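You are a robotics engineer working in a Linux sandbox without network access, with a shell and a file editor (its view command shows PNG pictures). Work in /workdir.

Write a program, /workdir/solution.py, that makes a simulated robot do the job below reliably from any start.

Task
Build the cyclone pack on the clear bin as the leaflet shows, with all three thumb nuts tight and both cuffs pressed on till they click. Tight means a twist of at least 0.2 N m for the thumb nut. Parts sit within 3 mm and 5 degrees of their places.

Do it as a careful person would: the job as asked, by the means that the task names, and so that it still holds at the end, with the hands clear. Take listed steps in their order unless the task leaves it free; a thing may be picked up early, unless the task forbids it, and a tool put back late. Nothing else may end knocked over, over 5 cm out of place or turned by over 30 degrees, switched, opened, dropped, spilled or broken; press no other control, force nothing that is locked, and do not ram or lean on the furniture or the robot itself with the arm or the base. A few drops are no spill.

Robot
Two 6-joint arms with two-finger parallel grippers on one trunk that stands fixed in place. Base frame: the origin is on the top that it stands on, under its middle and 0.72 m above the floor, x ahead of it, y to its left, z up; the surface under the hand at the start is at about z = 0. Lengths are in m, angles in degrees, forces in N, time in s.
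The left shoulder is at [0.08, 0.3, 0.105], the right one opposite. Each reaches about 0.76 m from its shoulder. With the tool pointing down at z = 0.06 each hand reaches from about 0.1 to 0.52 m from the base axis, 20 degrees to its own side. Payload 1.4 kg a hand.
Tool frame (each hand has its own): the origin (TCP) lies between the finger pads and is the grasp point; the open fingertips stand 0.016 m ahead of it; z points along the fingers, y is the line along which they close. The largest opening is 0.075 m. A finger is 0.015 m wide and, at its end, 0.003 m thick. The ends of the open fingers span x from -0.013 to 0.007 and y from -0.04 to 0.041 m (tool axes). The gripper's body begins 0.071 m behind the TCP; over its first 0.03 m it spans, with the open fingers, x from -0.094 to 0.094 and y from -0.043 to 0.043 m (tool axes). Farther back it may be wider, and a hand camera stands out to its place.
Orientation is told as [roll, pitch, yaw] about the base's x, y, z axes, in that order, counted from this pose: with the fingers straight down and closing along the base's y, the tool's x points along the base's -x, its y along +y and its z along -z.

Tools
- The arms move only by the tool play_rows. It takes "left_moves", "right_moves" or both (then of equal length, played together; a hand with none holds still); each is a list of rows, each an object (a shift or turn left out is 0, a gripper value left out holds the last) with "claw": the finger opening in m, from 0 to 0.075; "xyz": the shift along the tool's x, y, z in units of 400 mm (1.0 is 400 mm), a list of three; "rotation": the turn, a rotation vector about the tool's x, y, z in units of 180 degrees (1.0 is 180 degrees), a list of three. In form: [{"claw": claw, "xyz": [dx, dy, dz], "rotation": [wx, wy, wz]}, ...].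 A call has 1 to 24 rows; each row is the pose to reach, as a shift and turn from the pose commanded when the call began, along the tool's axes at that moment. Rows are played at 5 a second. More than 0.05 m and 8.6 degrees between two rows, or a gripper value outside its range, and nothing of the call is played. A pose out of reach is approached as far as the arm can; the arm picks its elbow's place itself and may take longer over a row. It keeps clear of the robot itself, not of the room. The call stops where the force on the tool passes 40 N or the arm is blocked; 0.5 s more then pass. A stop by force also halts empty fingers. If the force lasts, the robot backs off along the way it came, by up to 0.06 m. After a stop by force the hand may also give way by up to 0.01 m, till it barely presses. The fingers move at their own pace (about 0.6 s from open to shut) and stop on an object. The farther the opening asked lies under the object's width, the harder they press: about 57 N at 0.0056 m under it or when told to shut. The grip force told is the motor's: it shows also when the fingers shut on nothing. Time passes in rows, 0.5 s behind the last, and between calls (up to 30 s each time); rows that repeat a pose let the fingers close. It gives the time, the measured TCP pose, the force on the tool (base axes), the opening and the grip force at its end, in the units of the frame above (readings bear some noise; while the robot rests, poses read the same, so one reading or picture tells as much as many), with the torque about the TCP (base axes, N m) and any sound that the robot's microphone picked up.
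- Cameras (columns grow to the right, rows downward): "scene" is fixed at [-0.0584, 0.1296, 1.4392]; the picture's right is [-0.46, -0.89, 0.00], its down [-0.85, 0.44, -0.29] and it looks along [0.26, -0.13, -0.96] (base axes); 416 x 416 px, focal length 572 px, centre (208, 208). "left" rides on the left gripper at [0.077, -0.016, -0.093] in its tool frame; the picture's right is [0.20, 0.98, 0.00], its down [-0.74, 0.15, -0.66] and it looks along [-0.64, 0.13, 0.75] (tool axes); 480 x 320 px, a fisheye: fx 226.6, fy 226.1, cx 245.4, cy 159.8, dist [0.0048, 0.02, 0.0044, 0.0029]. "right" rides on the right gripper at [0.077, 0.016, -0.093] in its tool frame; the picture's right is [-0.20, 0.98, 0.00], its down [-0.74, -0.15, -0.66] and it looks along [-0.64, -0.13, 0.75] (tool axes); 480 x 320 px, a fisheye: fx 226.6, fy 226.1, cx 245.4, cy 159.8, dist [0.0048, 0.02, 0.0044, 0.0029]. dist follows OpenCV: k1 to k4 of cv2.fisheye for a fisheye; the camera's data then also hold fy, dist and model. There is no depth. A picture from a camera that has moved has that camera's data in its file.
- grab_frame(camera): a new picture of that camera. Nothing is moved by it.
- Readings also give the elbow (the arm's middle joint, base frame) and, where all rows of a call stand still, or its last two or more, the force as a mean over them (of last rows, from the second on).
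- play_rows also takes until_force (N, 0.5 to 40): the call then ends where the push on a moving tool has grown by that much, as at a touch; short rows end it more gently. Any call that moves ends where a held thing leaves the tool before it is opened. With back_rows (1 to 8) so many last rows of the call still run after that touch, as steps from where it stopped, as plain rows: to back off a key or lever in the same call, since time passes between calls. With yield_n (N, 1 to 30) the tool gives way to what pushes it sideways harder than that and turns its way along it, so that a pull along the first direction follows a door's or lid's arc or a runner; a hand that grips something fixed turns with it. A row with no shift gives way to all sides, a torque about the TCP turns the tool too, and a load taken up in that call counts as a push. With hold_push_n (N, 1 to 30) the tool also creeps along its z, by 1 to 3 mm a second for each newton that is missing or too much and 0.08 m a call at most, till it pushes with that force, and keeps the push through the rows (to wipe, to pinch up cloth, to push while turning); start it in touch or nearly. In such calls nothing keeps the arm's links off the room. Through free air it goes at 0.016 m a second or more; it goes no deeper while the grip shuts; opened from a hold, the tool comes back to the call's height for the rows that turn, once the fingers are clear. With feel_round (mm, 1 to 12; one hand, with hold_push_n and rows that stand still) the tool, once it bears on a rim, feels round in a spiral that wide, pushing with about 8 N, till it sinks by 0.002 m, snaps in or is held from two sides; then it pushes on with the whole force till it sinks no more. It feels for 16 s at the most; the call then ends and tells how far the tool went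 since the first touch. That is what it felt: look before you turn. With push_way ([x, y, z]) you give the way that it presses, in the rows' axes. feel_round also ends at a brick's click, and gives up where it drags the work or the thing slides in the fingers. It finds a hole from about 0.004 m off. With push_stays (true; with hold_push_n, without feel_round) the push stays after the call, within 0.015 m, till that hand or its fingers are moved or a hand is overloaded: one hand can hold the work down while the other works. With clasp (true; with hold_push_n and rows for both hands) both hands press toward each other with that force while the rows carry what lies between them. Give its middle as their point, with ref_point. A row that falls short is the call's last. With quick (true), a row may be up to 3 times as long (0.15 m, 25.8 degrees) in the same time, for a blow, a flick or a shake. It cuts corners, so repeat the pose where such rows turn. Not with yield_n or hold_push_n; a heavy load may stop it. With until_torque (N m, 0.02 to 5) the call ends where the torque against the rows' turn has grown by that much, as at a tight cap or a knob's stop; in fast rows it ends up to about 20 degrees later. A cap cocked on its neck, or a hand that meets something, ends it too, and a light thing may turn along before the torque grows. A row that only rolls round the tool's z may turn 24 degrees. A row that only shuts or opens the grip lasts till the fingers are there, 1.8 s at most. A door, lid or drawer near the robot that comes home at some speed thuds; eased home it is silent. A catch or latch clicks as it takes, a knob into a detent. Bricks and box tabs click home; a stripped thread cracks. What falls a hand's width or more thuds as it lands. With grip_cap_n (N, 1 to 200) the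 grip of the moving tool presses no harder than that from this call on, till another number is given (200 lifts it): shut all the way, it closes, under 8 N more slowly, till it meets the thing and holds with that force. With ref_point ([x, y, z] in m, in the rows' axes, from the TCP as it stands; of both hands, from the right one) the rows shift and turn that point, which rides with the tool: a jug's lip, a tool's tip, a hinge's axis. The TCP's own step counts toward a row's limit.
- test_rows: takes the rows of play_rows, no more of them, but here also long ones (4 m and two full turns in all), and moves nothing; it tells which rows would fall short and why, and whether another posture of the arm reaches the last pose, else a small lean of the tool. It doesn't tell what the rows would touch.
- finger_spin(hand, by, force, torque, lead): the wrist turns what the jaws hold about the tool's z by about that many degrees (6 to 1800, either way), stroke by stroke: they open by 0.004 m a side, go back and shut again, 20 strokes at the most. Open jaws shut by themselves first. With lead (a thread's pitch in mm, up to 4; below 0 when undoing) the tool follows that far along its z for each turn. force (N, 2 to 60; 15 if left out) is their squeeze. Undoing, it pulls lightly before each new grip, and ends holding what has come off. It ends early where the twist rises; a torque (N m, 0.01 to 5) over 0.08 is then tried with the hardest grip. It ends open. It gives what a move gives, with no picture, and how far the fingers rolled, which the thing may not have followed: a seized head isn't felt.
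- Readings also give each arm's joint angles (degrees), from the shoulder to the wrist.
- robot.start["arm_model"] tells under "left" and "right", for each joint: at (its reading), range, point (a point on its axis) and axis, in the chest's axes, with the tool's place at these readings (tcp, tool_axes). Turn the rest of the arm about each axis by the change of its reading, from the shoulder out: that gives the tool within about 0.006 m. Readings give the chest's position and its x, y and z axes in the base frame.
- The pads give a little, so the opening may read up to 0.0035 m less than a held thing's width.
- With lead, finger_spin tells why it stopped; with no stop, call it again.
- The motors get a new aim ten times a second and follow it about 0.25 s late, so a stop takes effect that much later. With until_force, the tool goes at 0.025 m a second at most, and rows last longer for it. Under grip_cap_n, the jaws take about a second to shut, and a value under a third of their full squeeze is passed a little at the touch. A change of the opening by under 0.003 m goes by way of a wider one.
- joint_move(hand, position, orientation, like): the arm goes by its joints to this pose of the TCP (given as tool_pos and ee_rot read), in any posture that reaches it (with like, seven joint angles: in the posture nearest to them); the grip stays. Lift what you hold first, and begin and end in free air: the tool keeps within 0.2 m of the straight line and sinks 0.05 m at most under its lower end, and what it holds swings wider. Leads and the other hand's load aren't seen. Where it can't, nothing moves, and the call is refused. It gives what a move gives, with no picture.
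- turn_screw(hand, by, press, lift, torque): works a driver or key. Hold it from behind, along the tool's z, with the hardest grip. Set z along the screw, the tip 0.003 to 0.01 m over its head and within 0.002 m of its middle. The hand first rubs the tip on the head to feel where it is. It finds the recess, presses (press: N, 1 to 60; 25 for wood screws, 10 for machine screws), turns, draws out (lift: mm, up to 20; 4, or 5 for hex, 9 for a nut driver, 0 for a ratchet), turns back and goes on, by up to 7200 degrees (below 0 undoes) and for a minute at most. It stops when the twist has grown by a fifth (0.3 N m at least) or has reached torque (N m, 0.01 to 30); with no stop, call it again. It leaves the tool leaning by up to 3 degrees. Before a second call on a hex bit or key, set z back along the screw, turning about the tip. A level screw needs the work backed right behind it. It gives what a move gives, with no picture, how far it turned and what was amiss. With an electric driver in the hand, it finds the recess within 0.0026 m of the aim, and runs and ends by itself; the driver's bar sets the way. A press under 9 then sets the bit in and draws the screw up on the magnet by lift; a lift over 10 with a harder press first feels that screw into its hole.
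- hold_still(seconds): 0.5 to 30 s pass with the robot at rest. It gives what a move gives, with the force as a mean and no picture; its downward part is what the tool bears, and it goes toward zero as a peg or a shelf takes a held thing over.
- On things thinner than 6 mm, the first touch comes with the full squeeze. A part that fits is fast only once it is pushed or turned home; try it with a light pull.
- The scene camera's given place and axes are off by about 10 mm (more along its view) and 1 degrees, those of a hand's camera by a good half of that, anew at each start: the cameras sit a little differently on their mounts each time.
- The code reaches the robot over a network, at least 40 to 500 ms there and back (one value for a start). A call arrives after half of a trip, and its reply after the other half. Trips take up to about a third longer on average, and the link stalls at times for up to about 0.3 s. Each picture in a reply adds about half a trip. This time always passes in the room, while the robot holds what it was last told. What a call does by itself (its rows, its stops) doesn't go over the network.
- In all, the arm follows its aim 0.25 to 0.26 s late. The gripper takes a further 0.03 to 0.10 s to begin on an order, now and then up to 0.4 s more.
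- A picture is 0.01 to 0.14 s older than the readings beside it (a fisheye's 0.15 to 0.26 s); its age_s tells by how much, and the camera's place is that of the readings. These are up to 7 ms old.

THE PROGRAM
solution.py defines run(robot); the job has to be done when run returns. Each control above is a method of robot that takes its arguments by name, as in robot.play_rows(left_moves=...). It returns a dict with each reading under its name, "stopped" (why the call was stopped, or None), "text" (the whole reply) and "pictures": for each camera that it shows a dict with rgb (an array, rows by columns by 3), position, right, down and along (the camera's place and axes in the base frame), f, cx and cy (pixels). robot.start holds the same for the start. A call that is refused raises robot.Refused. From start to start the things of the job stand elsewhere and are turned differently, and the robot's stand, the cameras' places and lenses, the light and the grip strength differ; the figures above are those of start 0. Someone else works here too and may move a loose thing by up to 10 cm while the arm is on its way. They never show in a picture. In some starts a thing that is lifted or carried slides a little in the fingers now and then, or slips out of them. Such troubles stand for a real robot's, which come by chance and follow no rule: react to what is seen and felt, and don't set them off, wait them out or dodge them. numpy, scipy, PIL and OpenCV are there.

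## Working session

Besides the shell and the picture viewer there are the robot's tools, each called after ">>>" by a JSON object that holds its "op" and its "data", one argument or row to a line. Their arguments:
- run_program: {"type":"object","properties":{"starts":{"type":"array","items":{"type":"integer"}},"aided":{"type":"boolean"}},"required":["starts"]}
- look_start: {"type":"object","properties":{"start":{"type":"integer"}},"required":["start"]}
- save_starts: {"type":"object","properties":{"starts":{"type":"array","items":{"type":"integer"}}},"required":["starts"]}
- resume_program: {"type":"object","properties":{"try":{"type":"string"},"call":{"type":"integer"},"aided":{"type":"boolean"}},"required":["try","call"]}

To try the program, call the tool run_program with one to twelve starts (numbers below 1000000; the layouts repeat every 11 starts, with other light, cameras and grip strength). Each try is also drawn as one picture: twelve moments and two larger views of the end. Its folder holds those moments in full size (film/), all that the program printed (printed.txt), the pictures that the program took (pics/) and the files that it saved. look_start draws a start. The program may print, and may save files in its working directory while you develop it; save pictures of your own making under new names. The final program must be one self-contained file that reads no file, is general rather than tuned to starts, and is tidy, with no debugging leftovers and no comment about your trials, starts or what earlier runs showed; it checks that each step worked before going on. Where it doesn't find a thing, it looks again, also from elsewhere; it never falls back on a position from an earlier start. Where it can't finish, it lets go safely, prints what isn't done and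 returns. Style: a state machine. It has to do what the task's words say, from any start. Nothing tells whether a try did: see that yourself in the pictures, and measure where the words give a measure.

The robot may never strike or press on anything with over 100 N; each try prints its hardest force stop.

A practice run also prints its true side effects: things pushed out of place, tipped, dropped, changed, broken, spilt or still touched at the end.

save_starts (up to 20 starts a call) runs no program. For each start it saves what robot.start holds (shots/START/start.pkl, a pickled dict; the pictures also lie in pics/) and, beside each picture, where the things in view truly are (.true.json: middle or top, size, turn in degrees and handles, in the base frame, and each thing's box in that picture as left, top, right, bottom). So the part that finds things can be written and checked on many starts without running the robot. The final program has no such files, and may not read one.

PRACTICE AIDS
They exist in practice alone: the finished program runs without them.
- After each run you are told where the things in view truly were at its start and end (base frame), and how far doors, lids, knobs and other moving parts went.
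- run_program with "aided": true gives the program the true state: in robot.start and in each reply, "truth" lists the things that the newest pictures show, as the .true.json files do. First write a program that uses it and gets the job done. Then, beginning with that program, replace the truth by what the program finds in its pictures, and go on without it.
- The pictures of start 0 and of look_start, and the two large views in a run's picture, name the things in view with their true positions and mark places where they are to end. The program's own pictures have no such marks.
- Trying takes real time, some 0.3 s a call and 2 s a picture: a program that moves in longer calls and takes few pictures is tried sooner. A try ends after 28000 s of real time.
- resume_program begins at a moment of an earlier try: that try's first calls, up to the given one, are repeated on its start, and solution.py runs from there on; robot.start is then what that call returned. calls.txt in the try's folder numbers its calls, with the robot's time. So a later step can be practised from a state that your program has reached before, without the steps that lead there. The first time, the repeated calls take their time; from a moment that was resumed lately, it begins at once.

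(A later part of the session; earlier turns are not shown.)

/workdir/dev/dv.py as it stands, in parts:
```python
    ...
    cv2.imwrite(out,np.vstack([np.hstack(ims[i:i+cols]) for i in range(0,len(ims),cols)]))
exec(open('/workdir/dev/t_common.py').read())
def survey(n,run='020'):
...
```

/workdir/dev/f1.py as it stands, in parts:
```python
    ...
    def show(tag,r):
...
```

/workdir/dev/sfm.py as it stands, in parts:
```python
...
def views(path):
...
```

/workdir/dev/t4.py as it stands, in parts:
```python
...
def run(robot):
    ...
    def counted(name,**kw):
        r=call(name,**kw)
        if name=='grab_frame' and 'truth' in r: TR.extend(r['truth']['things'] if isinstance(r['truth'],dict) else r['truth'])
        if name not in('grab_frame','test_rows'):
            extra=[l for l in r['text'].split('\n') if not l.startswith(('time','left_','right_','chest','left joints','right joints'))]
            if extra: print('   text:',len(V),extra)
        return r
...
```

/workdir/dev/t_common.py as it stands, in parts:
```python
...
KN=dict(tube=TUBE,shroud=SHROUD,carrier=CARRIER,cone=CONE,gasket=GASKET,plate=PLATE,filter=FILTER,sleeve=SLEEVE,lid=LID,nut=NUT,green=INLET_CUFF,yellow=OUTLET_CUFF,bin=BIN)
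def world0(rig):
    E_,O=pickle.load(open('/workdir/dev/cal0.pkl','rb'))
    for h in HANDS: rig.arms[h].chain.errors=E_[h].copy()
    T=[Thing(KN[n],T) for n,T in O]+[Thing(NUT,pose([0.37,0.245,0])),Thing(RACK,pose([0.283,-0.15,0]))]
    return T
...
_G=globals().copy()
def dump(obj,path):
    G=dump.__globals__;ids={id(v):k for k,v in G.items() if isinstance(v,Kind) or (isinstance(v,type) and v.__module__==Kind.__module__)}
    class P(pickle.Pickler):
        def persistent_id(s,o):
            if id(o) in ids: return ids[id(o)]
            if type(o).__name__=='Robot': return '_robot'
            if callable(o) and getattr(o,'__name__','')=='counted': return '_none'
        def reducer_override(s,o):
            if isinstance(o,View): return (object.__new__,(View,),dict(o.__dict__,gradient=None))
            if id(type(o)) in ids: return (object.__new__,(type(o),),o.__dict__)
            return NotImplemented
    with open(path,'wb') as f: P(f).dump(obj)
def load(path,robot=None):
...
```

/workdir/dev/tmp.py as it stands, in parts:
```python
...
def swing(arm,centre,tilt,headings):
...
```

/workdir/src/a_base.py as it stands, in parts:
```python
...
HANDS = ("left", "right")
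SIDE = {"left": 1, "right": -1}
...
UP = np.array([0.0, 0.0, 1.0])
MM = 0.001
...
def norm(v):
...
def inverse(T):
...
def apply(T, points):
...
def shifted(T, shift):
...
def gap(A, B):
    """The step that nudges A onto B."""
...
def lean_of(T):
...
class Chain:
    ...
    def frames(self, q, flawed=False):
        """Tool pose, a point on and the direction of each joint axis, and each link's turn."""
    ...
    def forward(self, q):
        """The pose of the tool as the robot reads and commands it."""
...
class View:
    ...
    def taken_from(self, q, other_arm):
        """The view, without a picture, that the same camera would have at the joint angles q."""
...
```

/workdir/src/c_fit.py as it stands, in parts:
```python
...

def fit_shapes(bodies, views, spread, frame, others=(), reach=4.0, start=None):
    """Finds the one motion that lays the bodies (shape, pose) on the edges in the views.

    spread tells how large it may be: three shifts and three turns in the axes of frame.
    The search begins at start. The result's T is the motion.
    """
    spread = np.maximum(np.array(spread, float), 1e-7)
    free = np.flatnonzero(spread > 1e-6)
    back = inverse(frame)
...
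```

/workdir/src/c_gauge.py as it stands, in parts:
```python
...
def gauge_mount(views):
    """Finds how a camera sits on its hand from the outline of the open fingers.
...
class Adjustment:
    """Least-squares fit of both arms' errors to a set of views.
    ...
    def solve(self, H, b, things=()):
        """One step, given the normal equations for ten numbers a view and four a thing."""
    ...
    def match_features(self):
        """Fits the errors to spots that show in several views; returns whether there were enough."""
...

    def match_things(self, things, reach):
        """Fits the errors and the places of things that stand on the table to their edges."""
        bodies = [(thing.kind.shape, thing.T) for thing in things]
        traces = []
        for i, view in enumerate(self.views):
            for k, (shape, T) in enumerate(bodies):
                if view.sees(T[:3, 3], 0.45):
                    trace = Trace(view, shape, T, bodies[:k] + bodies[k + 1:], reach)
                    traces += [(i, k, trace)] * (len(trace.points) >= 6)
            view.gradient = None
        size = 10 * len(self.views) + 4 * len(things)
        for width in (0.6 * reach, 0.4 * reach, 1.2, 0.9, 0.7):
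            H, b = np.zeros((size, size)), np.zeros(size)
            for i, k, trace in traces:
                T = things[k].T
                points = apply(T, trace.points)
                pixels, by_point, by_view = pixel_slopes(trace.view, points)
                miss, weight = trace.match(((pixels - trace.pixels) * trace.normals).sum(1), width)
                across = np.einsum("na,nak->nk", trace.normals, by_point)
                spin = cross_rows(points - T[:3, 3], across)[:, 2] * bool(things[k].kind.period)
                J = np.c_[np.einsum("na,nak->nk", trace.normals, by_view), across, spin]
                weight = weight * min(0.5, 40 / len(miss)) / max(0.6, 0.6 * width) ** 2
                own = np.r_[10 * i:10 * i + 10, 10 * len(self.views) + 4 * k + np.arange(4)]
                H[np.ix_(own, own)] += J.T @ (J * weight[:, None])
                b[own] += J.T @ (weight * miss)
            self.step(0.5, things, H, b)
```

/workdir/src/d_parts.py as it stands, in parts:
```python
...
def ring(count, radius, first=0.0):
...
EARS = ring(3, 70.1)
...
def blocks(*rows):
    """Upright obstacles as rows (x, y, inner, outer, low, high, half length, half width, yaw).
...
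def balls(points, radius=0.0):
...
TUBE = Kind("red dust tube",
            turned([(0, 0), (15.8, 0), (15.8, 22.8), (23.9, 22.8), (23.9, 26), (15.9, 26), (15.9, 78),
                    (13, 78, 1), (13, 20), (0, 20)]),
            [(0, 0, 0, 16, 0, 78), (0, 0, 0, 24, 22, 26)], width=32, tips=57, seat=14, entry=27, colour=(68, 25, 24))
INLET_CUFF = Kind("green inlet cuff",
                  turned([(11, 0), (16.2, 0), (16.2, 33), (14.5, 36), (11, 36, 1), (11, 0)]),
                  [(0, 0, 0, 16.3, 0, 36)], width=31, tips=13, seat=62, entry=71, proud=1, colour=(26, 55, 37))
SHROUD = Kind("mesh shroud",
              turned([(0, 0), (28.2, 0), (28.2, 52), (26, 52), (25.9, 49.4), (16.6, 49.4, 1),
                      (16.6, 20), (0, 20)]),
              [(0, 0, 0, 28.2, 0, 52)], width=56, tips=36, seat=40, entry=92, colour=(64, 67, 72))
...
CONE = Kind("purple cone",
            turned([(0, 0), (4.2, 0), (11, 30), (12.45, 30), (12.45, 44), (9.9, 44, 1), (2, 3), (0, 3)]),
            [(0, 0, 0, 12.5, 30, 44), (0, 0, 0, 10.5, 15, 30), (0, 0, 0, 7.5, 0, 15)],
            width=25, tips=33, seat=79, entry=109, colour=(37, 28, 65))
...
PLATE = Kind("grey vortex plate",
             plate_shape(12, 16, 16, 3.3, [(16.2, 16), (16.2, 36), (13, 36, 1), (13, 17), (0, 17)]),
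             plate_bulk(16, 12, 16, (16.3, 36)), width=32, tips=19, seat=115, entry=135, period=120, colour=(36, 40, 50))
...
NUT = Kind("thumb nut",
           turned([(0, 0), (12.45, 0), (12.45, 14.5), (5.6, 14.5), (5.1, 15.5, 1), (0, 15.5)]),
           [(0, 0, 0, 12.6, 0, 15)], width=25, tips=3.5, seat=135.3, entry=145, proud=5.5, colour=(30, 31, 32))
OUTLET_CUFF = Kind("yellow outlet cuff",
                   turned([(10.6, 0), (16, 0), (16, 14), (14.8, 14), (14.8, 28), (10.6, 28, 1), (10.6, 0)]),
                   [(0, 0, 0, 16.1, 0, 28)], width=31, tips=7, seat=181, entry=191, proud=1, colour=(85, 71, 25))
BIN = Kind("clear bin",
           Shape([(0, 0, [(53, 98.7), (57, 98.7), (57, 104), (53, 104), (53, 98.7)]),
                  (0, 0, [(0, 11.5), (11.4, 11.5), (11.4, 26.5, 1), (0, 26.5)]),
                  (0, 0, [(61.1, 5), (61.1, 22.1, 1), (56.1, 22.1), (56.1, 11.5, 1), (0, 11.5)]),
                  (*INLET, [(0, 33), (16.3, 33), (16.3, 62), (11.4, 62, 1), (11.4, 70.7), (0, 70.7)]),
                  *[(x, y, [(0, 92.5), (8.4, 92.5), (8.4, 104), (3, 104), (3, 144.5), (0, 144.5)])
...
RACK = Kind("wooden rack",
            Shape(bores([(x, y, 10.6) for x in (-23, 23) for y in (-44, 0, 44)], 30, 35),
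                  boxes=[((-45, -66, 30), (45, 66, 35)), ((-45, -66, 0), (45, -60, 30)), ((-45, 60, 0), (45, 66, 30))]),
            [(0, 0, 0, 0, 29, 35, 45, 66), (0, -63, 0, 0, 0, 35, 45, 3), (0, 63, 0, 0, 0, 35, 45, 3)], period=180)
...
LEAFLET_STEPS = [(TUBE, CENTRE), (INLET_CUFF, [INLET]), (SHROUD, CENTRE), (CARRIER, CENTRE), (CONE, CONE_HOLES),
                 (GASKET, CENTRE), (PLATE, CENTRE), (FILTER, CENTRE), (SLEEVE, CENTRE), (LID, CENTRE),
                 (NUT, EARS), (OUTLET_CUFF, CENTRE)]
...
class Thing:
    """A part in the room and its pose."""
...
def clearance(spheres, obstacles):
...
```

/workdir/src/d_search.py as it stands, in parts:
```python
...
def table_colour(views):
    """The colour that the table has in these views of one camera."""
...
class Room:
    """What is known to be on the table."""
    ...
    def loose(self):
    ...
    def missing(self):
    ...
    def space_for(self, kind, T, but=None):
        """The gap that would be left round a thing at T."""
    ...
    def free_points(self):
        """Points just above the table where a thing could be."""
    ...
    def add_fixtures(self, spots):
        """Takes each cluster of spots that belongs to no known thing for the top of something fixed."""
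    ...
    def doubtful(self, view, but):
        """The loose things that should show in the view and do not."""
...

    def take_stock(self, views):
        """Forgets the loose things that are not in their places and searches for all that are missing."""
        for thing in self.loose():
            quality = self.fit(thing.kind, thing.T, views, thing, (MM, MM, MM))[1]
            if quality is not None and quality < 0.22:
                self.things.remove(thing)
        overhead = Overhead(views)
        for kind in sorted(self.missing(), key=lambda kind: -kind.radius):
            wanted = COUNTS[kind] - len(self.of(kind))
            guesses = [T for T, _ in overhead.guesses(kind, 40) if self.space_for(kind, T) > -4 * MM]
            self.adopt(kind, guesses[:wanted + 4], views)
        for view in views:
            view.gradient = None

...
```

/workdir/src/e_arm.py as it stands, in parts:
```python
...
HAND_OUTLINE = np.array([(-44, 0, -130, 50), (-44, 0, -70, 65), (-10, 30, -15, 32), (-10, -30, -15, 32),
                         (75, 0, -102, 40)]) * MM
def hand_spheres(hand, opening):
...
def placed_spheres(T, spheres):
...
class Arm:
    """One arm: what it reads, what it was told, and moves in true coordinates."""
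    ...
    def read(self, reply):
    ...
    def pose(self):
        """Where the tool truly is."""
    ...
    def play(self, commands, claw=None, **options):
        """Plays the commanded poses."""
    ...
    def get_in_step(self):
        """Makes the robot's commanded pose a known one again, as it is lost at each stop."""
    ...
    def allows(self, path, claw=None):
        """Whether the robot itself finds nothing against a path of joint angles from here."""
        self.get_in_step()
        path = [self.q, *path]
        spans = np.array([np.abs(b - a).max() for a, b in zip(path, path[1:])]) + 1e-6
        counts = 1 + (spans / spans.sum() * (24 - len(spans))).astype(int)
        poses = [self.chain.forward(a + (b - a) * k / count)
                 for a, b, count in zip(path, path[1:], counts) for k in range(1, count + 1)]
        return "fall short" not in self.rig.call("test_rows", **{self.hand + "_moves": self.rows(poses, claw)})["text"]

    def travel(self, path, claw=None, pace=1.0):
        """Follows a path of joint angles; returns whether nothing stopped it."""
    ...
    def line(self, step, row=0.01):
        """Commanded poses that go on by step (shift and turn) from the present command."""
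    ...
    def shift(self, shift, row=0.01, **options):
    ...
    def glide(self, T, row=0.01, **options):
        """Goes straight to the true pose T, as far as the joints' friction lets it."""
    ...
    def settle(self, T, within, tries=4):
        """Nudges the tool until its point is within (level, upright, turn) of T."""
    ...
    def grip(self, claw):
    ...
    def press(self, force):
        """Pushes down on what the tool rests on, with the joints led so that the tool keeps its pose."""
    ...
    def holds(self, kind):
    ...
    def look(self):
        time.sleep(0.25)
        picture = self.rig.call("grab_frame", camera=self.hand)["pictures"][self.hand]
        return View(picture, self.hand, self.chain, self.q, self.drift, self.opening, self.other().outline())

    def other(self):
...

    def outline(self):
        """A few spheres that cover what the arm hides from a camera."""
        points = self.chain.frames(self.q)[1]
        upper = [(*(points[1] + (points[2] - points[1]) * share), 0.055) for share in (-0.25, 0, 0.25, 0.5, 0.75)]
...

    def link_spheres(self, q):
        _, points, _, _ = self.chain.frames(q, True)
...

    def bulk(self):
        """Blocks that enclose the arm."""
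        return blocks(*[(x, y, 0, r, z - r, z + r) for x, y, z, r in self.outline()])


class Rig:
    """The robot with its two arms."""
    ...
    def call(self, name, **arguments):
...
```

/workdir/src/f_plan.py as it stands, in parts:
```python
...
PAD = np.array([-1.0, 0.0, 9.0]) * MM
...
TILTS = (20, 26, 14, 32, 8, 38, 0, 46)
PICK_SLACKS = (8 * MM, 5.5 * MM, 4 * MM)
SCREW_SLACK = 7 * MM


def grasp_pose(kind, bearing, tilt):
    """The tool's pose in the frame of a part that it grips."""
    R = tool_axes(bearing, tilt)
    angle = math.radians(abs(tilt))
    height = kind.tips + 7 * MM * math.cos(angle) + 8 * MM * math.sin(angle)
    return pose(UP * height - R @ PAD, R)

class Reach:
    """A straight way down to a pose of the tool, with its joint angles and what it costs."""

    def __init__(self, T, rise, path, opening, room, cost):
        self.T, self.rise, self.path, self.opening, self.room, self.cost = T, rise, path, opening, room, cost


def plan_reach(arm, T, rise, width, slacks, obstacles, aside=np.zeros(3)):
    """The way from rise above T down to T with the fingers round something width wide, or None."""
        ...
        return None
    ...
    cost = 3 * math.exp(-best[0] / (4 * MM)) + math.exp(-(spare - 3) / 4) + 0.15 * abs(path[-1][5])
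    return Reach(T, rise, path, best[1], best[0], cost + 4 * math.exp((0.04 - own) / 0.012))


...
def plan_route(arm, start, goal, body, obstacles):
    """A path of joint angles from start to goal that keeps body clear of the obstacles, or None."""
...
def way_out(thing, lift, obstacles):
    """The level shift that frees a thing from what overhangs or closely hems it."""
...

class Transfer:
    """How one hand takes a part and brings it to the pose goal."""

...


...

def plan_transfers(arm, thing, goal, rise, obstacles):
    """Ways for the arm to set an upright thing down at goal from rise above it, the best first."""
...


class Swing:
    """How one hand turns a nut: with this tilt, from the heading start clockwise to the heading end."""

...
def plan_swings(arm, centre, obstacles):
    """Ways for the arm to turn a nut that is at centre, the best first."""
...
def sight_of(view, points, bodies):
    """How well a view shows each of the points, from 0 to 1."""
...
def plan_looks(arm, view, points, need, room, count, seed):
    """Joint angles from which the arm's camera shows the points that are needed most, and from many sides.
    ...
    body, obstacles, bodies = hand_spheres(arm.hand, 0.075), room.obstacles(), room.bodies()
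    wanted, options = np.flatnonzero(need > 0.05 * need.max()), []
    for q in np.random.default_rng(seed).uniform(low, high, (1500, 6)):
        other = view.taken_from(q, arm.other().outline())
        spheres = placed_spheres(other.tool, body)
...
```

```bash
cd /workdir; python3 - <<'EOF'
s=open('/workdir/src/e_arm.py').read()
a=s.index('    def outline(self):');b=s.index('    def link_spheres')
s=s[:a]+'''    def outline(self, q):
        """A few spheres that cover the arm."""
        T, points, _, _ = self.chain.frames(q, True)
        upper = [(*(points[1] + (points[2] - points[1]) * share), 0.055) for share in (-0.25, 0, 0.25, 0.5, 0.75)]
        return np.vstack([upper, self.link_spheres(q), placed_spheres(T, HAND_OUTLINE)])

'''+s[b:]
s=s.replace("self.other().outline())","other.outline(other.q))").replace('''        picture = self.rig.call("grab_frame", camera=self.hand)["pictures"][self.hand]
''','''        picture, other = self.rig.call("grab_frame", camera=self.hand)["pictures"][self.hand], self.other()
''')
s=s.replace('''    def bulk(self):
        """Blocks that enclose the arm."""
        return blocks(*[(x, y, 0, r, z - r, z + r) for x, y, z, r in self.outline()])
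''','''    def bulk(self, q):
        """Blocks that enclose the arm."""
        return blocks(*[(x, y, 0, r, z - r, z + r) for x, y, z, r in self.outline(q)])
''')
open('/workdir/src/e_arm.py','w').write(s)
s=open('/workdir/src/f_plan.py').read()
s=s.replace("    wanted, options = np.flatnonzero(need > 0.05 * need.max()), []\n","    wanted, parked, options = np.flatnonzero(need > 0.05 * need.max()), arm.other().outline(PARK), []\n").replace("view.taken_from(q, arm.other().outline())","view.taken_from(q, parked)")
s=s.replace("SCREW_SLACK = 7 * MM\n",'''SCREW_SLACK = 7 * MM
PARK = np.radians([-25, -35, 105, 70, 90, 0])
SURVEY = np.radians([
    [11, -36, 121, 77, 103, 35], [34, -35, 121, 81, 103, 47], [113, -36, 122, 75, 99, 28], [88, -37, 120, 80, 113, 54],
    [60, 5, 81, 78, 91, 2], [65, 0, 94, 46, 68, -25], [68, 15, 67, 80, 81, -28], [63, 16, 57, 80, 75, -28],
    [30, 33, 44, 80, 69, -43], [25, 31, 45, 81, 113, 42], [31, 17, 64, 80, 107, 44], [24, 14, 71, 80, 116, 61],
    [-48, 17, 79, 79, 56, 96], [-2, 13, 75, 63, 68, -36], [-6, 16, 67, 76, 61, -53], [17, -5, 90, 80, 75, -47],
    [-7, -35, 119, 80, 71, -51], [-35, -37, 120, 81, 77, -39]])
''')
s=s.replace('''def plan_transfers(''','''def rise_for(kind):
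    """How far above its seat a part is clear of the pack."""
    clear = {TUBE: 0.114, SHROUD: 0.114, CONE: 0.133, PLATE: 0.154}.get(kind, kind.entry + 9 * MM)
    return clear - kind.seat


def plan_transfers(''')
open('/workdir/src/f_plan.py','w').write(s)
EOF
cat > src/g_job.py <<'EOF'


# ---------------------------------------------------------------- the job

OPEN = 0.075
THREAD_PITCH = 1.0 * MM
TIGHT_TWIST = 0.45


class Job:
    """The state machine. Each state is a method that returns the next state."""

    def __init__(self, robot):
        self.rig, self.room = Rig(robot), Room()
        self.arms = list(self.rig.arms.values())
        self.todo = [(kind, place) for kind, places in LEAFLET_STEPS for place in places]
        self.setbacks, self.searches = 0, 0
        self.views, self.clues, self.sample_view = [], [], {}
        self.arm = self.thing = self.place = self.transfer = self.held = self.seat = self.swing = None

    def run(self):
        state = self.survey
        while state:
            state = state()

    # ------------------------------------------------------------ helpers

    def setback(self, text, state):
        """Goes on with state, unless the present step has gone wrong too often."""
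        print(f"Setback: {text}.")
        self.setbacks += 1
        return state if self.setbacks <= 14 else self.give_up

    def obstacles(self, arm, but=None):
        return np.vstack([self.room.obstacles(but), arm.other().bulk(PARK)])

    def seat_of(self, kind, place):
        return self.room.of(BIN)[0].T @ pose([place[0] * MM, place[1] * MM, kind.seat])

    def park(self, arm):
        return np.abs(arm.q - PARK).max() < 0.1 or self.go(arm, PARK)

    def go(self, arm, q, claw=None, then=()):
        """Takes the arm to the joint angles q, if the way is free and the robot could go on to then."""
        if q is not PARK and not self.park(arm.other()):
            return False
        carrying = arm is self.arm and self.held is not None
        body = hand_spheres(arm.hand, max(arm.opening, claw or 0))
        if carrying:
            body = np.vstack([body, balls(apply(self.held, self.thing.kind.skin))])
        obstacles = self.obstacles(arm, self.thing if carrying else None)
        route = plan_route(arm, arm.q, q, body, obstacles)
        if route is None or not arm.allows([*route, *then], claw):
            halves = [plan_route(arm, a, b, body, obstacles) for a, b in ((arm.q, SURVEY[15]), (SURVEY[15], q))]
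            route = halves[0] + halves[1] if all(halves) else None
            if route is None or not arm.allows([*route, *then], claw):
                return False
        return arm.travel(route, claw, 0.7 if carrying else 1.0)

    def pack_shift(self, view, bodies):
        """How the pack lies in this view against where it is expected."""
        pack = [(thing.kind.shape, thing.T) for thing in self.room.things
                if thing is not self.thing and (thing.fitted or thing.kind is BIN)]
        middle = shifted(self.room.of(BIN)[0].T, UP * 0.12)
        return fit_shapes(pack, [view], [MM, MM, 0.5 * MM, 0.002, 0.002, 0.003], middle, bodies).T

    def check_held(self):
        """Looks how the part sits in the fingers; returns the view."""
        view = self.arm.look()
        body, across = [(self.thing.kind.shape, view.tool @ self.held)], view.tool[:3, 1]
        ahead = np.cross(across, UP) / norm(across[:2])
        frame = pose(apply(view.tool, PAD), np.c_[ahead, across, np.cross(ahead, across)])
        fit = fit_shapes(body, [view], [0.7 * MM, 0.3 * MM, 0.7 * MM, 0.006, 0.03, 0.02], frame)
        slid = max((fit_shapes(body, [view], [3 * MM, 0.3 * MM, 6 * MM, 0.01, 0.1, 0.1], frame, reach=6,
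                               start=[0, 0, -z * MM, 0, 0, 0]) for z in (0, 3, 6, 10)), key=lambda fit: fit.quality)
        self.held = inverse(view.tool) @ (slid if slid.quality > fit.quality + 0.06 else fit).T @ body[0][1]
        return view

    def height(self):
        """How far the held part is above the pose where it is to go."""
        return (self.arm.pose() @ self.held)[2, 3] - self.seat[2, 3]

    def lose(self, thing, where):
        self.room.things.remove(thing)
        self.clues.append(where)
        self.views, self.searches = [], 0

    def clicked(self):
        news = [sound for sound in self.rig.sounds if "snap" in sound or "pop" in sound]
        return bool(news) and news[-1].rfind("snap") > news[-1].rfind("pop")

    # ------------------------------------------------------------ finding things

    def survey(self):
        """Looks over the table with both hands, calibrates the arms and finds the things."""
        for arm in self.arms:
            self.views.append(arm.look())
            arm.travel([PARK], OPEN)
        for arm in self.arms:
            for q in SURVEY:
                arm.travel([q])
                self.views.append(arm.look())
            arm.travel([PARK])
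        mounts = {}
        for arm in self.arms:
            own = [view for view in self.views if view.hand == arm.hand]
            mounts[arm.hand], self.sample_view[arm] = gauge_mount(own), own[-1]
        if None in mounts.values():
            return self.setback("the fingers do not show clearly", self.survey)
        adjustment = Adjustment(self.views, mounts)
        if not adjustment.match_features():
            return self.setback("the views do not fit together", self.survey)
        for arm in self.arms:
            arm.chain.white = table_colour([view for view in self.views if view.hand == arm.hand])
        for reach in (4, 3):
            if self.room.missing():
                self.room.take_stock(self.views)
            adjustment.match_things(self.room.things, reach)
        for thing in self.room.things:
            thing.T[2, 3] = 0
        self.room.add_fixtures(adjustment.sure_spots())
        return self.search if self.room.missing() else self.choose

    def search(self):
        """Looks for what is missing: first round where it last was, then where the table has been seen least."""
        points, bodies = self.room.free_points(), self.room.bodies()
        need = np.prod([np.ones(len(points))] + [1 - 0.5 * sight_of(view, points, bodies) for view in self.views], 0)
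        arms = self.arms
        if self.clues and self.searches < 2:
            away = np.min([np.linalg.norm(points[:, :2] - clue[:2], axis=1) for clue in self.clues], 0)
            need *= away < (0.13, 0.25)[self.searches]
            arms = [arm for arm in arms if any(clue[1] * SIDE[arm.hand] >= 0 for clue in self.clues)]
        self.searches += 1
        fresh = []
        for arm in arms:
            for q in plan_looks(arm, self.sample_view[arm], points, need, self.room, 6, self.searches):
                if self.go(arm, q, OPEN):
                    fresh.append(arm.look())
        self.views += fresh
        before = self.room.loose()
        self.room.take_stock(fresh)
        self.clues += [thing.T[:3, 3] for thing in before if thing not in self.room.things]
        if self.room.missing() and self.searches < 4:
            return self.search
        self.clues = []
        return self.choose

    # ------------------------------------------------------------ moving a part

    def choose(self):
        """Picks the part, the hand and the grip for the leaflet's next step."""
        if not self.todo:
            return self.finish
        kind = self.todo[0][0]
        things = [thing for thing in self.room.loose() if thing.kind is kind]
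        if not things or not self.room.of(BIN):
            self.views, self.searches = [], 2
            self.setbacks += 4
            return self.setback(f"the {BIN.name if things else kind.name} is not to be seen", self.search)
        things.sort(key=lambda thing: -self.room.space_for(kind, thing.T, thing))
        for self.place in [place for each, place in self.todo if each is kind]:
            for self.thing in things:
                found = [transfer for arm in self.arms for transfer in plan_transfers(
                    arm, self.thing, self.seat_of(kind, self.place), rise_for(kind), self.obstacles(arm, self.thing))]
                if self.approach(found):
                    return self.pick
        self.setbacks += 4
        return self.setback(f"no way to bring the {kind.name} to its place", self.choose)

    def approach(self, transfers):
        """Brings a hand over the part for the best of the transfers that it can get to."""
        for self.transfer in sorted(transfers, key=lambda transfer: transfer.cost)[:12]:
            self.arm, pick = self.transfer.arm, self.transfer.pick
            if self.go(self.arm, pick.path[0], pick.opening, pick.path[1:]):
                return True
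        return False

    def pick(self):
        """Checks that the part and its neighbours are still in their places, grips it and lifts it."""
        arm, thing, transfer = self.arm, self.thing, self.transfer
        view = arm.look()
        T, quality = self.room.fit(thing.kind, thing.T, [view], thing, (3 * MM, 3 * MM, 0.3 * MM), 6)
        gone = self.room.doubtful(view, thing) if self.setbacks < 3 else []
        if quality is not None and quality < 0.25:
            gone.append(thing)
        if gone:
            for each in gone:
                self.lose(each, each.T[:3, 3])
            return self.setback(f"the {gone[-1].kind.name} is not where it was", self.search)
        thing.T, moved = T, norm(T[:3, 3] - thing.T[:3, 3])
        if moved > 3 * MM:
            return self.setback(f"the {thing.kind.name} has shifted", self.choose)
        goal = thing.T @ transfer.grasp
        arm.glide(shifted(goal, UP * 8 * MM), 0.008)
        arm.glide(goal, 0.002)
        arm.settle(goal, (0.8 * MM, 1.2 * MM, 0.02))
        if norm(gap(arm.pose(), goal)[:3]) < 3 * MM:
            arm.grip(0.0)
        if not arm.holds(thing.kind):
            arm.grip(transfer.pick.opening)
            arm.glide(shifted(goal, UP * transfer.pick.rise), 0.008)
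            self.lose(thing, thing.T[:3, 3])
            return self.setback(f"the fingers did not get hold of the {thing.kind.name}", self.search)
        self.held = inverse(arm.pose()) @ thing.T
        self.held[1, 3] -= apply(self.held, UP * (thing.kind.tips + 8 * MM))[1]
        if transfer.aside.any():
            arm.glide(shifted(goal, transfer.aside + UP * 4 * MM), 0.003)
            arm.settle(shifted(goal, transfer.aside + UP * 4 * MM), (1.2 * MM, 3 * MM, 0.05), 2)
        if arm.holds(thing.kind):
            arm.glide(shifted(goal, transfer.aside + UP * (transfer.pick.rise + 3 * MM)), 0.006)
        return self.carry

    def carry(self):
        """Takes the part to just above its place."""
        arm, place = self.arm, self.transfer.place
        if arm.holds(self.thing.kind):
            self.check_held()
            top = arm.chain.solve(shifted(self.transfer.goal, UP * place.rise) @ inverse(self.held), 1.0)
            if self.go(arm, place.path[0] if top is None else top) and arm.holds(self.thing.kind):
                self.seat = self.transfer.goal
                return self.insert
        if not arm.holds(self.thing.kind):
            return self.dropped
        return self.setback(f"the way is barred for the {self.thing.kind.name}", self.carry)

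    def dropped(self):
        """The part has left the fingers."""
        where, self.held = self.arm.pose()[:3, 3], None
        self.arm.shift(UP * 0.03)
        self.lose(self.thing, where)
        return self.setback(f"the {self.thing.kind.name} slipped out of the fingers", self.search)

    def insert(self):
        """Lines the part up over its guides and lowers it; where it sticks, tries again a little aside."""
        arm, kind = self.arm, self.thing.kind
        hover = kind.entry - kind.seat + 5 * MM
        self.rig.sounds.clear()
        for x, y in [(0, 0), (0, 0), *ring(4, 1.2 * MM), *ring(4, 2.2 * MM, 45)]:
            arm.glide(shifted(self.seat, UP * hover) @ inverse(self.held), 0.006)
            if not arm.holds(kind):
                return self.dropped
            view = self.check_held()
            self.seat = self.pack_shift(view, [(kind.shape, view.tool @ self.held)]) @ self.transfer.goal
            aim = shifted(self.seat, [x, y, 0])
            arm.settle(shifted(aim, UP * hover) @ inverse(self.held), (0.5 * MM, 2.5 * MM, 0.007), 5)
            self.lower(aim)
            if arm.holds(kind) and kind.proud + 2 * MM < self.height() < kind.entry - kind.seat - 3 * MM:
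                arm.press(12)
                arm.press(0)
            if not arm.holds(kind):
                return self.dropped
            if self.height() < kind.proud + 2.2 * MM:
                return self.click if kind in (INLET_CUFF, OUTLET_CUFF) else self.release
            print(f"The {kind.name} sticks {self.height() / MM:.0f} mm above its seat.")
            hover = min(hover + 2 * MM, self.height() + 7 * MM)
        return self.give_up

    def lower(self, aim):
        """Lowers the held part towards the pose aim until it rests, and leaves it unloaded."""
        arm, stalls = self.arm, 0
        while stalls < 2 and arm.holds(self.thing.kind) and self.height() > -6 * MM:
            before = self.height()
            step = 0.5 * gap(arm.pose(), aim @ inverse(self.held)) * (not stalls)
            step[2] = -np.clip(before + 3 * MM, 5 * MM, 7 * MM)
            arm.play(arm.line(step, 0.003))
            stalls = stalls + 1 if before - self.height() < -0.3 * step[2] else 0
        arm.glide(shifted(arm.pose(), -UP * MM), 0.005)

    def click(self):
        """Presses a cuff on until it is heard to snap."""
        for force in (6, 12, 18, 25, 32):
            if not self.clicked() and self.arm.holds(self.thing.kind):
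                self.arm.press(force)
        self.arm.press(0)
        if self.clicked():
            return self.release
        return self.setback(f"the {self.thing.kind.name} does not click", self.insert)

    def release(self):
        """Lets go of the seated part and checks that it stays."""
        arm, thing, kind = self.arm, self.thing, self.thing.kind
        arm.grip(self.transfer.place.opening)
        self.held = None
        thing.T, thing.fitted = self.transfer.goal, True
        arm.glide(shifted(arm.pose(), UP * self.transfer.place.rise), 0.008)
        view = arm.look()
        T = self.pack_shift(view, [(kind.shape, thing.T)]) @ shifted(thing.T, UP * kind.proud * (kind is NUT))
        fit_shapes([(kind.shape, T)], [view], [MM, MM, 3 * MM, 0.03, 0.03, 0.02], T, self.room.bodies(thing))
        return self.screw if kind is NUT else self.tick_off

    def tick_off(self):
        print(f"Done: {self.thing.kind.name}.")
        self.todo.remove((self.thing.kind, self.place))
        self.setbacks = 0
        return self.choose

    # ------------------------------------------------------------ the thumb nuts

    def nut_pose(self, heading):
        """The tool's pose for a grip on the nut that is being turned."""
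        return pose(self.seat[:3, 3] + UP * MM) @ grasp_pose(NUT, heading, self.swing.tilt)

    def sweep(self, start, end, row, drop=0.0, **options):
        """Turns the hand about the nut's axis."""
        chain = self.arm.chain
        path = [chain.solve(shifted(self.nut_pose(heading), -UP * drop), -1.0)
                for heading in np.linspace(start, end, 2 + int(abs(end - start) / row))[1:]]
        commands = [chain.forward(q) for q in path if q is not None]
        self.arm.play(commands + commands[-1:], **options)

    def grip_nut(self):
        """Brings the hand down round the nut, at the start of its swing, and shuts it."""
        goal = self.nut_pose(self.swing.start)
        self.arm.get_in_step()
        if norm(gap(self.arm.pose(), goal)[:3]) > 6 * MM:
            self.arm.glide(goal, 0.004)
        self.arm.settle(goal, (1.5 * MM, 1.5 * MM, 0.05), 3)
        self.arm.grip(0.0)
        return self.arm.holds(NUT)

    def leave_nut(self):
        self.arm.grip(self.swing.reach.opening)
        self.arm.shift(UP * self.swing.reach.rise, 0.008)

    def screw(self):
        """Runs the nut down its stud, stroke by stroke, until the twist rises."""
        centre = self.thing.T[:3, 3]
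        swings = [swing for arm in self.arms for swing in plan_swings(arm, centre, self.obstacles(arm, self.thing))]
        for self.swing in sorted(swings, key=lambda swing: -swing.worth):
            self.arm, reach = self.swing.arm, self.swing.reach
            if self.go(self.arm, reach.path[0], reach.opening, reach.path[1:]):
                break
        else:
            return self.give_up
        arm, start, end = self.arm, self.swing.start, self.swing.end
        foot = self.pack_shift(arm.look(), [(NUT.shape, self.thing.T)]) @ self.thing.T
        for turned in np.arange(0, 10 * 360, start - end):
            self.seat = shifted(foot, UP * max(0.0, NUT.proud - THREAD_PITCH * turned / 360))
            if not self.grip_nut():
                self.leave_nut()
                return self.setback("the fingers did not get hold of the nut on its stud", self.screw)
            fresh = turned < 250
            self.sweep(start, end, 4 if fresh else 7.5, (5 if fresh else 1) * MM, until_torque=0.35)
            if arm.stopped:
                self.leave_nut()
                self.seat = foot
                return self.tighten
            arm.grip(reach.opening)
            self.sweep(end, start, 7.5)
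        self.leave_nut()
        return self.setback("the nut turns without getting tight", self.screw)

    def tighten(self):
        """Turns the nut on in small steps until its twist is well above what counts as tight."""
        arm, start = self.arm, self.swing.start
        if not self.go(arm, self.swing.reach.path[0]):
            return self.setback("the hand cannot get back to the nut", self.screw)
        view = arm.look()
        T = self.pack_shift(view, [(NUT.shape, self.thing.T)]) @ self.thing.T
        fit_shapes([(NUT.shape, T)], [view], [0.5 * MM, 0.5 * MM, 3 * MM, 0, 0, 0], T, self.room.bodies(self.thing))
        twist = 0.0
        if self.grip_nut():
            for heading in np.arange(start, start - 36, -3):
                self.sweep(heading, heading - 3, 2)
                twist = max(twist, arm.moment[2])
                if twist > TIGHT_TWIST:
                    break
        self.leave_nut()
        if twist > 0.75 * TIGHT_TWIST:
            print(f"The nut took a twist of {twist:.2f} N m.")
            return self.tick_off
        return self.setback("the nut is not tight yet", self.screw)

    # ------------------------------------------------------------ the end

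    def finish(self):
        for arm in self.arms:
            self.park(arm)
        print("The cyclone pack is built.")

    def give_up(self):
        """Puts down what is held, takes the hands away and tells what is left."""
        for arm in self.arms:
            self.park(arm)
        print("Not done: " + ", ".join(kind.name for kind, _ in self.todo) + ".")


def run(robot):
    Job(robot).run()
EOF
python3 - <<'EOF'
s=open('/workdir/src/c_gauge.py').read()
s=s.replace('''    def match_things(self''','''    def sure_spots(self):
        return self.spots[np.trace(self.spot_spread, axis1=1, axis2=2) < 0.008 ** 2]

    def match_things(self''')
open('/workdir/src/c_gauge.py','w').write(s)
EOF
cat > dev/t5.py <<'EOF'
# development wrapper: logs, checkpoints, resume
import sys as _sys, traceback as _tb, os as _os
RESUME=None;LAST=None;VERB=1
def mm(x): return (np.array(x)*np.r_[[1e3]*3,[57.3]*3][:len(x)]).round(1)
def run(robot):
    G=run.__globals__;L=open('log.txt','w',buffering=1);N=[0];T=[0.];LOG=[];TR=[]
    def log(*a): print(f'[{N[0]} {T[0]:.0f}]',*a,file=L)
    pr=print
    def both(*a,**k):
        pr(*a,**k)
        if 'file' not in k: log('PRINT',*a)
    G['print']=both;G['log']=log
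    job=Job(robot);state='survey'
    if RESUME:
        N[0],state,job=load(RESUME,robot)
        for a in job.arms: a.in_step=False;a.read(robot.start)
    call0=Rig.call
    def counted(self,name,**kw):
        N[0]+=1
        try: r=call0(self,name,**kw)
        except robot.Refused as e: log('REFUSED',name,e);raise
        T[0]=r.get('time',T[0]) or T[0]
        if r.get('truth'): TR[:]=r['truth']
        if name=='test_rows':
            if 'fall short' in r['text']: log('   test:',r['text'][:200].replace('\n',' | '))
        elif name!='grab_frame':
            extra=[l for l in r['text'].split('\n') if not l.startswith(('time','left_','right_','chest','left joints','right joints'))]
            if extra: log('   text:',extra)
        return r
    Rig.call=counted
    fit0=fit_shapes
    def fit(bodies,views,*a,**k):
        f=fit0(bodies,views,*a,**k);fr=_sys._getframe(1);who=fr.f_code.co_name
        if who in('fit','<genexpr>'): who=fr.f_back.f_code.co_name+'/'+who
        if len(views)==1 and (f.quality<0.3 and f.count or 'doubt' not in who):
            nm=[n for n,kd in dict(KN,rack=RACK).items() if kd.shape is bodies[-1][0]][0]
            log('   fit',who,nm,'q',round(f.quality,2),f.count,mm(f.step))
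        return f
    G['fit_shapes']=fit
    look0=Arm.look
    def look(arm):
        v=look0(arm);held=job.held.copy() if job.held is not None else None
        LOG.append((N[0],cur[0],copy.copy(v),job.thing and Thing(job.thing.kind,job.thing.T.copy()),held));return v
    Arm.look=look
    def wrap(cls,name,show):
        f0=getattr(cls,name)
        def f(self,*a,**k):
            r=f0(self,*a,**k);show(self,r,*a,**k);return r
        setattr(cls,name,f)
    def st(arm): return f'F{arm.force} M{arm.moment} o{arm.opening}'
    def off(j): return mm(gap(j.seat,j.arm.pose()@j.held)) if j.held is not None and j.seat is not None else ''
    wrap(Arm,'settle',lambda a,r,T_,*x:cur[0]=='screw' and r or log('   settle',r,mm(gap(T_,a.pose()))))
    wrap(Arm,'grip',lambda a,r,c:cur[0]=='screw' or log('   grip',c,st(a)))
    wrap(Arm,'press',lambda a,r,c:log('   press',c,off(job),st(a)))
    wrap(Job,'lower',lambda j,r,aim:log('   lowered',off(j),st(j.arm)))
    wrap(Arm,'play',lambda a,r,*x,**k:_sys._getframe(2).f_code.co_name=='lower' and log('     step',off(job),a.force))
    wrap(Job,'sweep',lambda j,r,a,b,*x,**k:a>b and log('   sweep',a,b,mm(gap(j.nut_pose(b),j.arm.pose())),st(j.arm)))
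    wrap(Job,'approach',lambda j,r,ts:log('   approach',r,len(ts),*((j.arm.hand,'tilt',round(180-lean_of(j.transfer.pick.T)),'cost',round(j.transfer.cost,2),'room',mm([j.transfer.pick.room,j.transfer.place.room]),'aside',mm(j.transfer.aside),'at',mm(j.thing.T[:3,3])) if ts else ())))
    wrap(Room,'take_stock',lambda R,r,vs:log('   stock',len(vs),'missing',[k.name for k in R.missing()]))
    cur=[state];state=getattr(job,state)
    try:
        while state:
            cur[0]=state.__name__;log('==',cur[0],job.todo[0][0].name if job.todo else '','cpu',round(time.process_time()))
            if cur[0] in('choose','search','screw','dropped'):
                vs=job.views
                if cur[0]!='search': job.views=[]
                dump((N[0],cur[0],job),f'state{N[0]}.pkl');job.views=vs
            if LAST is not None and len(job.todo)<=LAST: break
            state=state()
    except Exception:
        log(_tb.format_exc());raise
    finally: dump(LOG,'log.pkl')
EOF
python3 - <<'EOF'
s=open('/workdir/dev/t_common.py').read()
a=s.index('def world0');b=s.index('def dump');s=s[:a]+s[b:]
s=s.replace("if type(o).__name__=='Robot': return '_robot'","if type(o).__name__=='Robot' or hasattr(o,'play_rows') and not isinstance(o,type): return '_robot'")
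open('/workdir/dev/t_common.py','w').write(s)
EOF
cat > dev/p4.py <<'EOF'
from dv import *
for n in eval(sys.argv[1]):
    arms,V,W,A=load(f'dev/ba{n}.pkl');t0=time.time()
    for h in HANDS: arms[h].chain.white=table_colour([v for v in V if v.hand==h])
    R=Room()
    for reach in (4,3):
        if R.missing(): R.take_stock(V)
        print(n,'missing',[k.name for k in R.missing()]);A.match_things(R.things,reach)
    for t in R.things: t.T[2,3]=0
    R.add_fixtures(A.sure_spots())
    if n==5 and R.missing(): R.things.append(Thing(NUT,pose([0.3307,-0.1161,0])))
    dump((arms,V,R,A),f'dev/bc{n}.pkl')
EOF
(python3 dev/p4.py "range(0,11,2)" > /tmp/o1 2>&1 &  python3 dev/p4.py "range(1,11,2)" >/tmp/o2 2>&1; wait); cat /tmp/o1 /tmp/o2 | grep -v '\[\]'
cat > dev/p5.py <<'EOF'
from dv import *
class FakeRig: pass
for n in eval(sys.argv[1]):
    arms,V,R,A=load(f'dev/bc{n}.pkl');t0=time.time();rig=FakeRig();rig.arms=arms
    for a in arms.values(): a.rig=rig
    J=Job.__new__(Job);J.room=R;J.arms=list(arms.values());out=[]
    for kind,places in LEAFLET_STEPS:
      for place in places:
        things=sorted([t for t in R.loose() if t.kind is kind],key=lambda t:-R.space_for(kind,t.T,t));t=things[0];S=J.seat_of(kind,place)
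        F=sorted([f for a in J.arms for f in plan_transfers(a,t,S,rise_for(kind),J.obstacles(a,t))],key=lambda f:f.cost)
        nm=[k for k,v in KN.items() if v is kind][0]
        if not F: out.append(f'{nm}:NONE@{t.T[:2,3].round(3)}')
        else:
            f=F[0]
            if f.cost>2 or f.aside.any(): out.append(f'{nm}:{f.arm.hand[0]}{180-lean_of(f.pick.T):.0f} c{f.cost:.1f} r{f.pick.room*1e3:.1f}/{f.place.room*1e3:.1f}'+(f' aside{(f.aside*1e3).round()}' if f.aside.any() else ''))
        t.T=S;t.fitted=True
        if kind is NUT and n<2:
            print([(s.arm.hand,s.tilt,s.start,s.end) for s in sorted([s for a in J.arms for s in plan_swings(a,S[:3,3],J.obstacles(a,t))],key=lambda s:-s.worth)[:3]])
    print(n,round(time.time()-t0),' | '.join(out))
EOF
(python3 dev/p5.py "range(0,11,2)" > /tmp/o1 2>&1 &  python3 dev/p5.py "range(1,11,2)" >/tmp/o2 2>&1; wait); cat /tmp/o1 /tmp/o2
```

```text
5 missing ['thumb nut']
5 missing ['thumb nut']
[('right', 26, 65, 10)]
[('left', 26, 15, -100), ('left', 32, 20, -100), ('left', 20, 10, -90)]
[('right', 20, 100, -20), ('right', 26, 105, -20), ('right', 32, 105, -25)]
0 23 cone:l38 c2.3 r13.5/3.3 | gasket:l20 c0.8 r32.2/7.9 aside[-14.   8.   0.] | nut:r46 c2.3 r7.6/8.1 | nut:l46 c2.5 r10.4/4.1 | yellow:r26 c3.3 r23.5/8.0
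2 21 tube:l26 c0.3 r38.3/16.3 aside[0. 5. 0.] | cone:l46 c3.8 r4.9/3.1 | filter:r26 c0.8 r18.4/9.2 aside[-0. -5.  0.] | nut:r46 c2.1 r7.2/9.2
4 25 cone:l32 c2.0 r12.8/3.5 | cone:NONE@[ 0.166 -0.278] | cone:r20 c2.2 r23.1/3.3 | nut:r38 c3.0 r1.7/9.3
6 21 shroud:l20 c0.6 r13.5/10.8 aside[0. 5. 0.] | sleeve:r46 c2.3 r4.9/9.6
8 26 
10 23 cone:l38 c2.3 r10.7/3.6 | cone:l46 c4.7 r2.0/2.3 aside[-2.  4.  0.]
[('left', 26, -5, -70), ('right', 26, 65, 10)]
[('left', 26, 25, -110), ('left', 20, 20, -105), ('left', 14, 15, -100)]
[('right', 26, 105, -20), ('right', 20, 100, -15), ('right', 32, 105, -25)]
1 25 green:r32 c2.2 r4.7/9.6 aside[-9.  5.  0.] | gasket:l20 c0.6 r32.2/7.9 aside[-2.  4.  0.] | plate:r20 c0.8 r36.6/7.1 aside[5. 0. 0.]
3 19 cone:l46 c3.1 r14.3/2.3 | yellow:r32 c3.8 r24.0/8.1
5 23 green:r0 c2.4 r14.5/9.1 | cone:l26 c3.0 r3.2/3.4 | cone:r38 c2.3 r14.3/3.6 | cone:l32 c2.1 r9.2/3.5 | plate:r26 c0.8 r25.2/7.2 aside[10.  0.  0.] | nut:NONE@[ 0.331 -0.116]
7 24 nut:NONE@[ 0.494 -0.001]
9 31 green:r0 c5.3 r1.9/9.1 | nut:l46 c3.0 r5.0/8.1
```

```bash
cd /workdir; python3 - <<'EOF'
s=open('/workdir/src/f_plan.py').read()
a=s.index('class Transfer:');b=s.index('class Swing:')
s=s[:a]+'''def grasps_of(kind):
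    return {(tilt, bearing): grasp_pose(kind, bearing, tilt) for tilt in TILTS for bearing in range(0, 360, 15)}


def plan_picks(arm, thing, obstacles):
    """The ways in which the arm can take a thing, by tilt and bearing."""
    kind = thing.kind
    lift = min(kind.height - kind.tips + 0.022, 0.045)
    aside = way_out(thing, lift, obstacles)
    picks = {key: plan_reach(arm, thing.T @ grasp, lift, kind.width, PICK_SLACKS, obstacles, aside)
             for key, grasp in grasps_of(kind).items()}
    return {key: pick for key, pick in picks.items() if pick}


def plan_places(arm, kind, goal, rise, obstacles):
    """The ways in which the arm can set a part down at goal from rise above it, by tilt and bearing."""
    places = {key: plan_reach(arm, goal @ grasp, rise, kind.width, (3.5 * MM,), obstacles)
              for key, grasp in grasps_of(kind).items()}
    return {key: place for key, place in places.items() if place}


def rise_for(kind):
    """How far above its seat a part is clear of the pack."""
    clear = {TUBE: 0.114, SHROUD: 0.114, CONE: 0.133, PLATE: 0.154}.get(kind, kind.entry + 9 * MM)
    return clear - kind.seat


class Transfer:
    """How one hand takes a part and brings it to the pose goal."""

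    def __init__(self, arm, thing, pick, place, tilt):
        self.arm, self.thing, self.pick, self.place = arm, thing, pick, place
        self.cost = pick.cost + place.cost + abs(tilt - 20) / 25
        self.grasp = inverse(thing.T) @ pick.T
        self.goal = place.T @ inverse(self.grasp)


def pair_up(thing, picks, places):
    """Transfers from the picks and places of both arms, the best first."""
    found = []
    for arm in picks:
        for (tilt, bearing), pick in picks[arm].items():
            fitting = [place for key, place in places[arm].items()
                       if key[0] == tilt and (key[1] - bearing) % (thing.kind.period or 15) == 0]
            if fitting:
                found.append(Transfer(arm, thing, pick, min(fitting, key=lambda place: place.cost), tilt))
    return sorted(found, key=lambda transfer: transfer.cost)


'''+s[b:]
s=s.replace('''    def __init__(self, T, rise, path, opening, room, cost):
        self.T, self.rise, self.path, self.opening, self.room, self.cost = T, rise, path, opening, room, cost
''','''    def __init__(self, T, rise, aside, path, opening, room, cost):
        self.T, self.rise, self.aside, self.path = T, rise, aside, path
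        self.opening, self.room, self.cost = opening, room, cost
''').replace("return Reach(T, rise, path,","return Reach(T, rise, aside, path,")
open('/workdir/src/f_plan.py','w').write(s)
EOF
cat > dev/p6.py <<'EOF'
from dv import *
class FakeRig: pass
for n in (0,3):
    arms,V,R,A=load(f'dev/bc{n}.pkl');rig=FakeRig();rig.arms=arms
    for a in arms.values(): a.rig=rig
    print(np.degrees(a.chain.limits).round().tolist())
    J=Job.__new__(Job);J.room=R;J.arms=list(arms.values())
    for kind,places in LEAFLET_STEPS[:-1]:
      for place in places:
        t=[t for t in R.loose() if t.kind is kind][0];t.T=J.seat_of(kind,place);t.fitted=True
        if kind is NUT and place==EARS[0]:
          for a in J.arms:
            O=J.obstacles(a,t)
            for tilt in (20,26,32,38,46):
                s=''
                for h in range(-130,131,5):
                    T=pose(t.T[:3,3])@grasp_pose(NUT,h,tilt);q=a.chain.solve(T);q2=a.chain.solve(shifted(T,UP*0.03));q3=a.chain.solve(shifted(T,UP*0.015))
                    r=clearance(placed_spheres(T,hand_spheres(a.hand,0.039)),O)
                    s+='.' if q is None else '_' if q3 is None else '-' if q2 is None else str(int(min(9,max(0,r*1e3))))
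                print(n,a.hand[0],tilt,s)
EOF
python3 dev/p6.py
```

```text
[[-148.0, 173.0], [-88.0, 118.0], [2.0, 175.0], [-88.0, 88.0], [2.0, 178.0], [-118.0, 118.0]]
0 l 20 .....................................................
0 l 26 ..........__----333445---__..........................
0 l 32 ........_-44221112235679999--_.......................
0 l 38 ......_-4443100000001357999997_......................
0 l 46 ....._-444420000000000124786421-.....................
0 r 20 ............................____________.............
0 r 26 ........................_--99865443333333--__........
0 r 32 ......................_-99999876432211123444--_......
0 r 38 ....................._579999975310000000134444-_.....
0 r 46 ...................._01247864210000000000244444-.....
[[-148.0, 173.0], [-88.0, 118.0], [2.0, 175.0], [-88.0, 88.0], [2.0, 178.0], [-118.0, 118.0]]
3 l 20 ................______...............................
3 l 26 .........__---33333445689--__........................
3 l 32 ......._--4432111123467899999-_......................
3 l 38 ......_-4443100000001357999998-_.....................
3 l 46 ....._44444200000000001246874210_....................
3 r 20 .....................................................
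3 r 26 ..........................__-----43-----__...........
3 r 32 .......................__-9999765322111224--_........
3 r 38 ......................_-999998532000000013444_.......
3 r 46 .....................-124687421000000000024444-......
```

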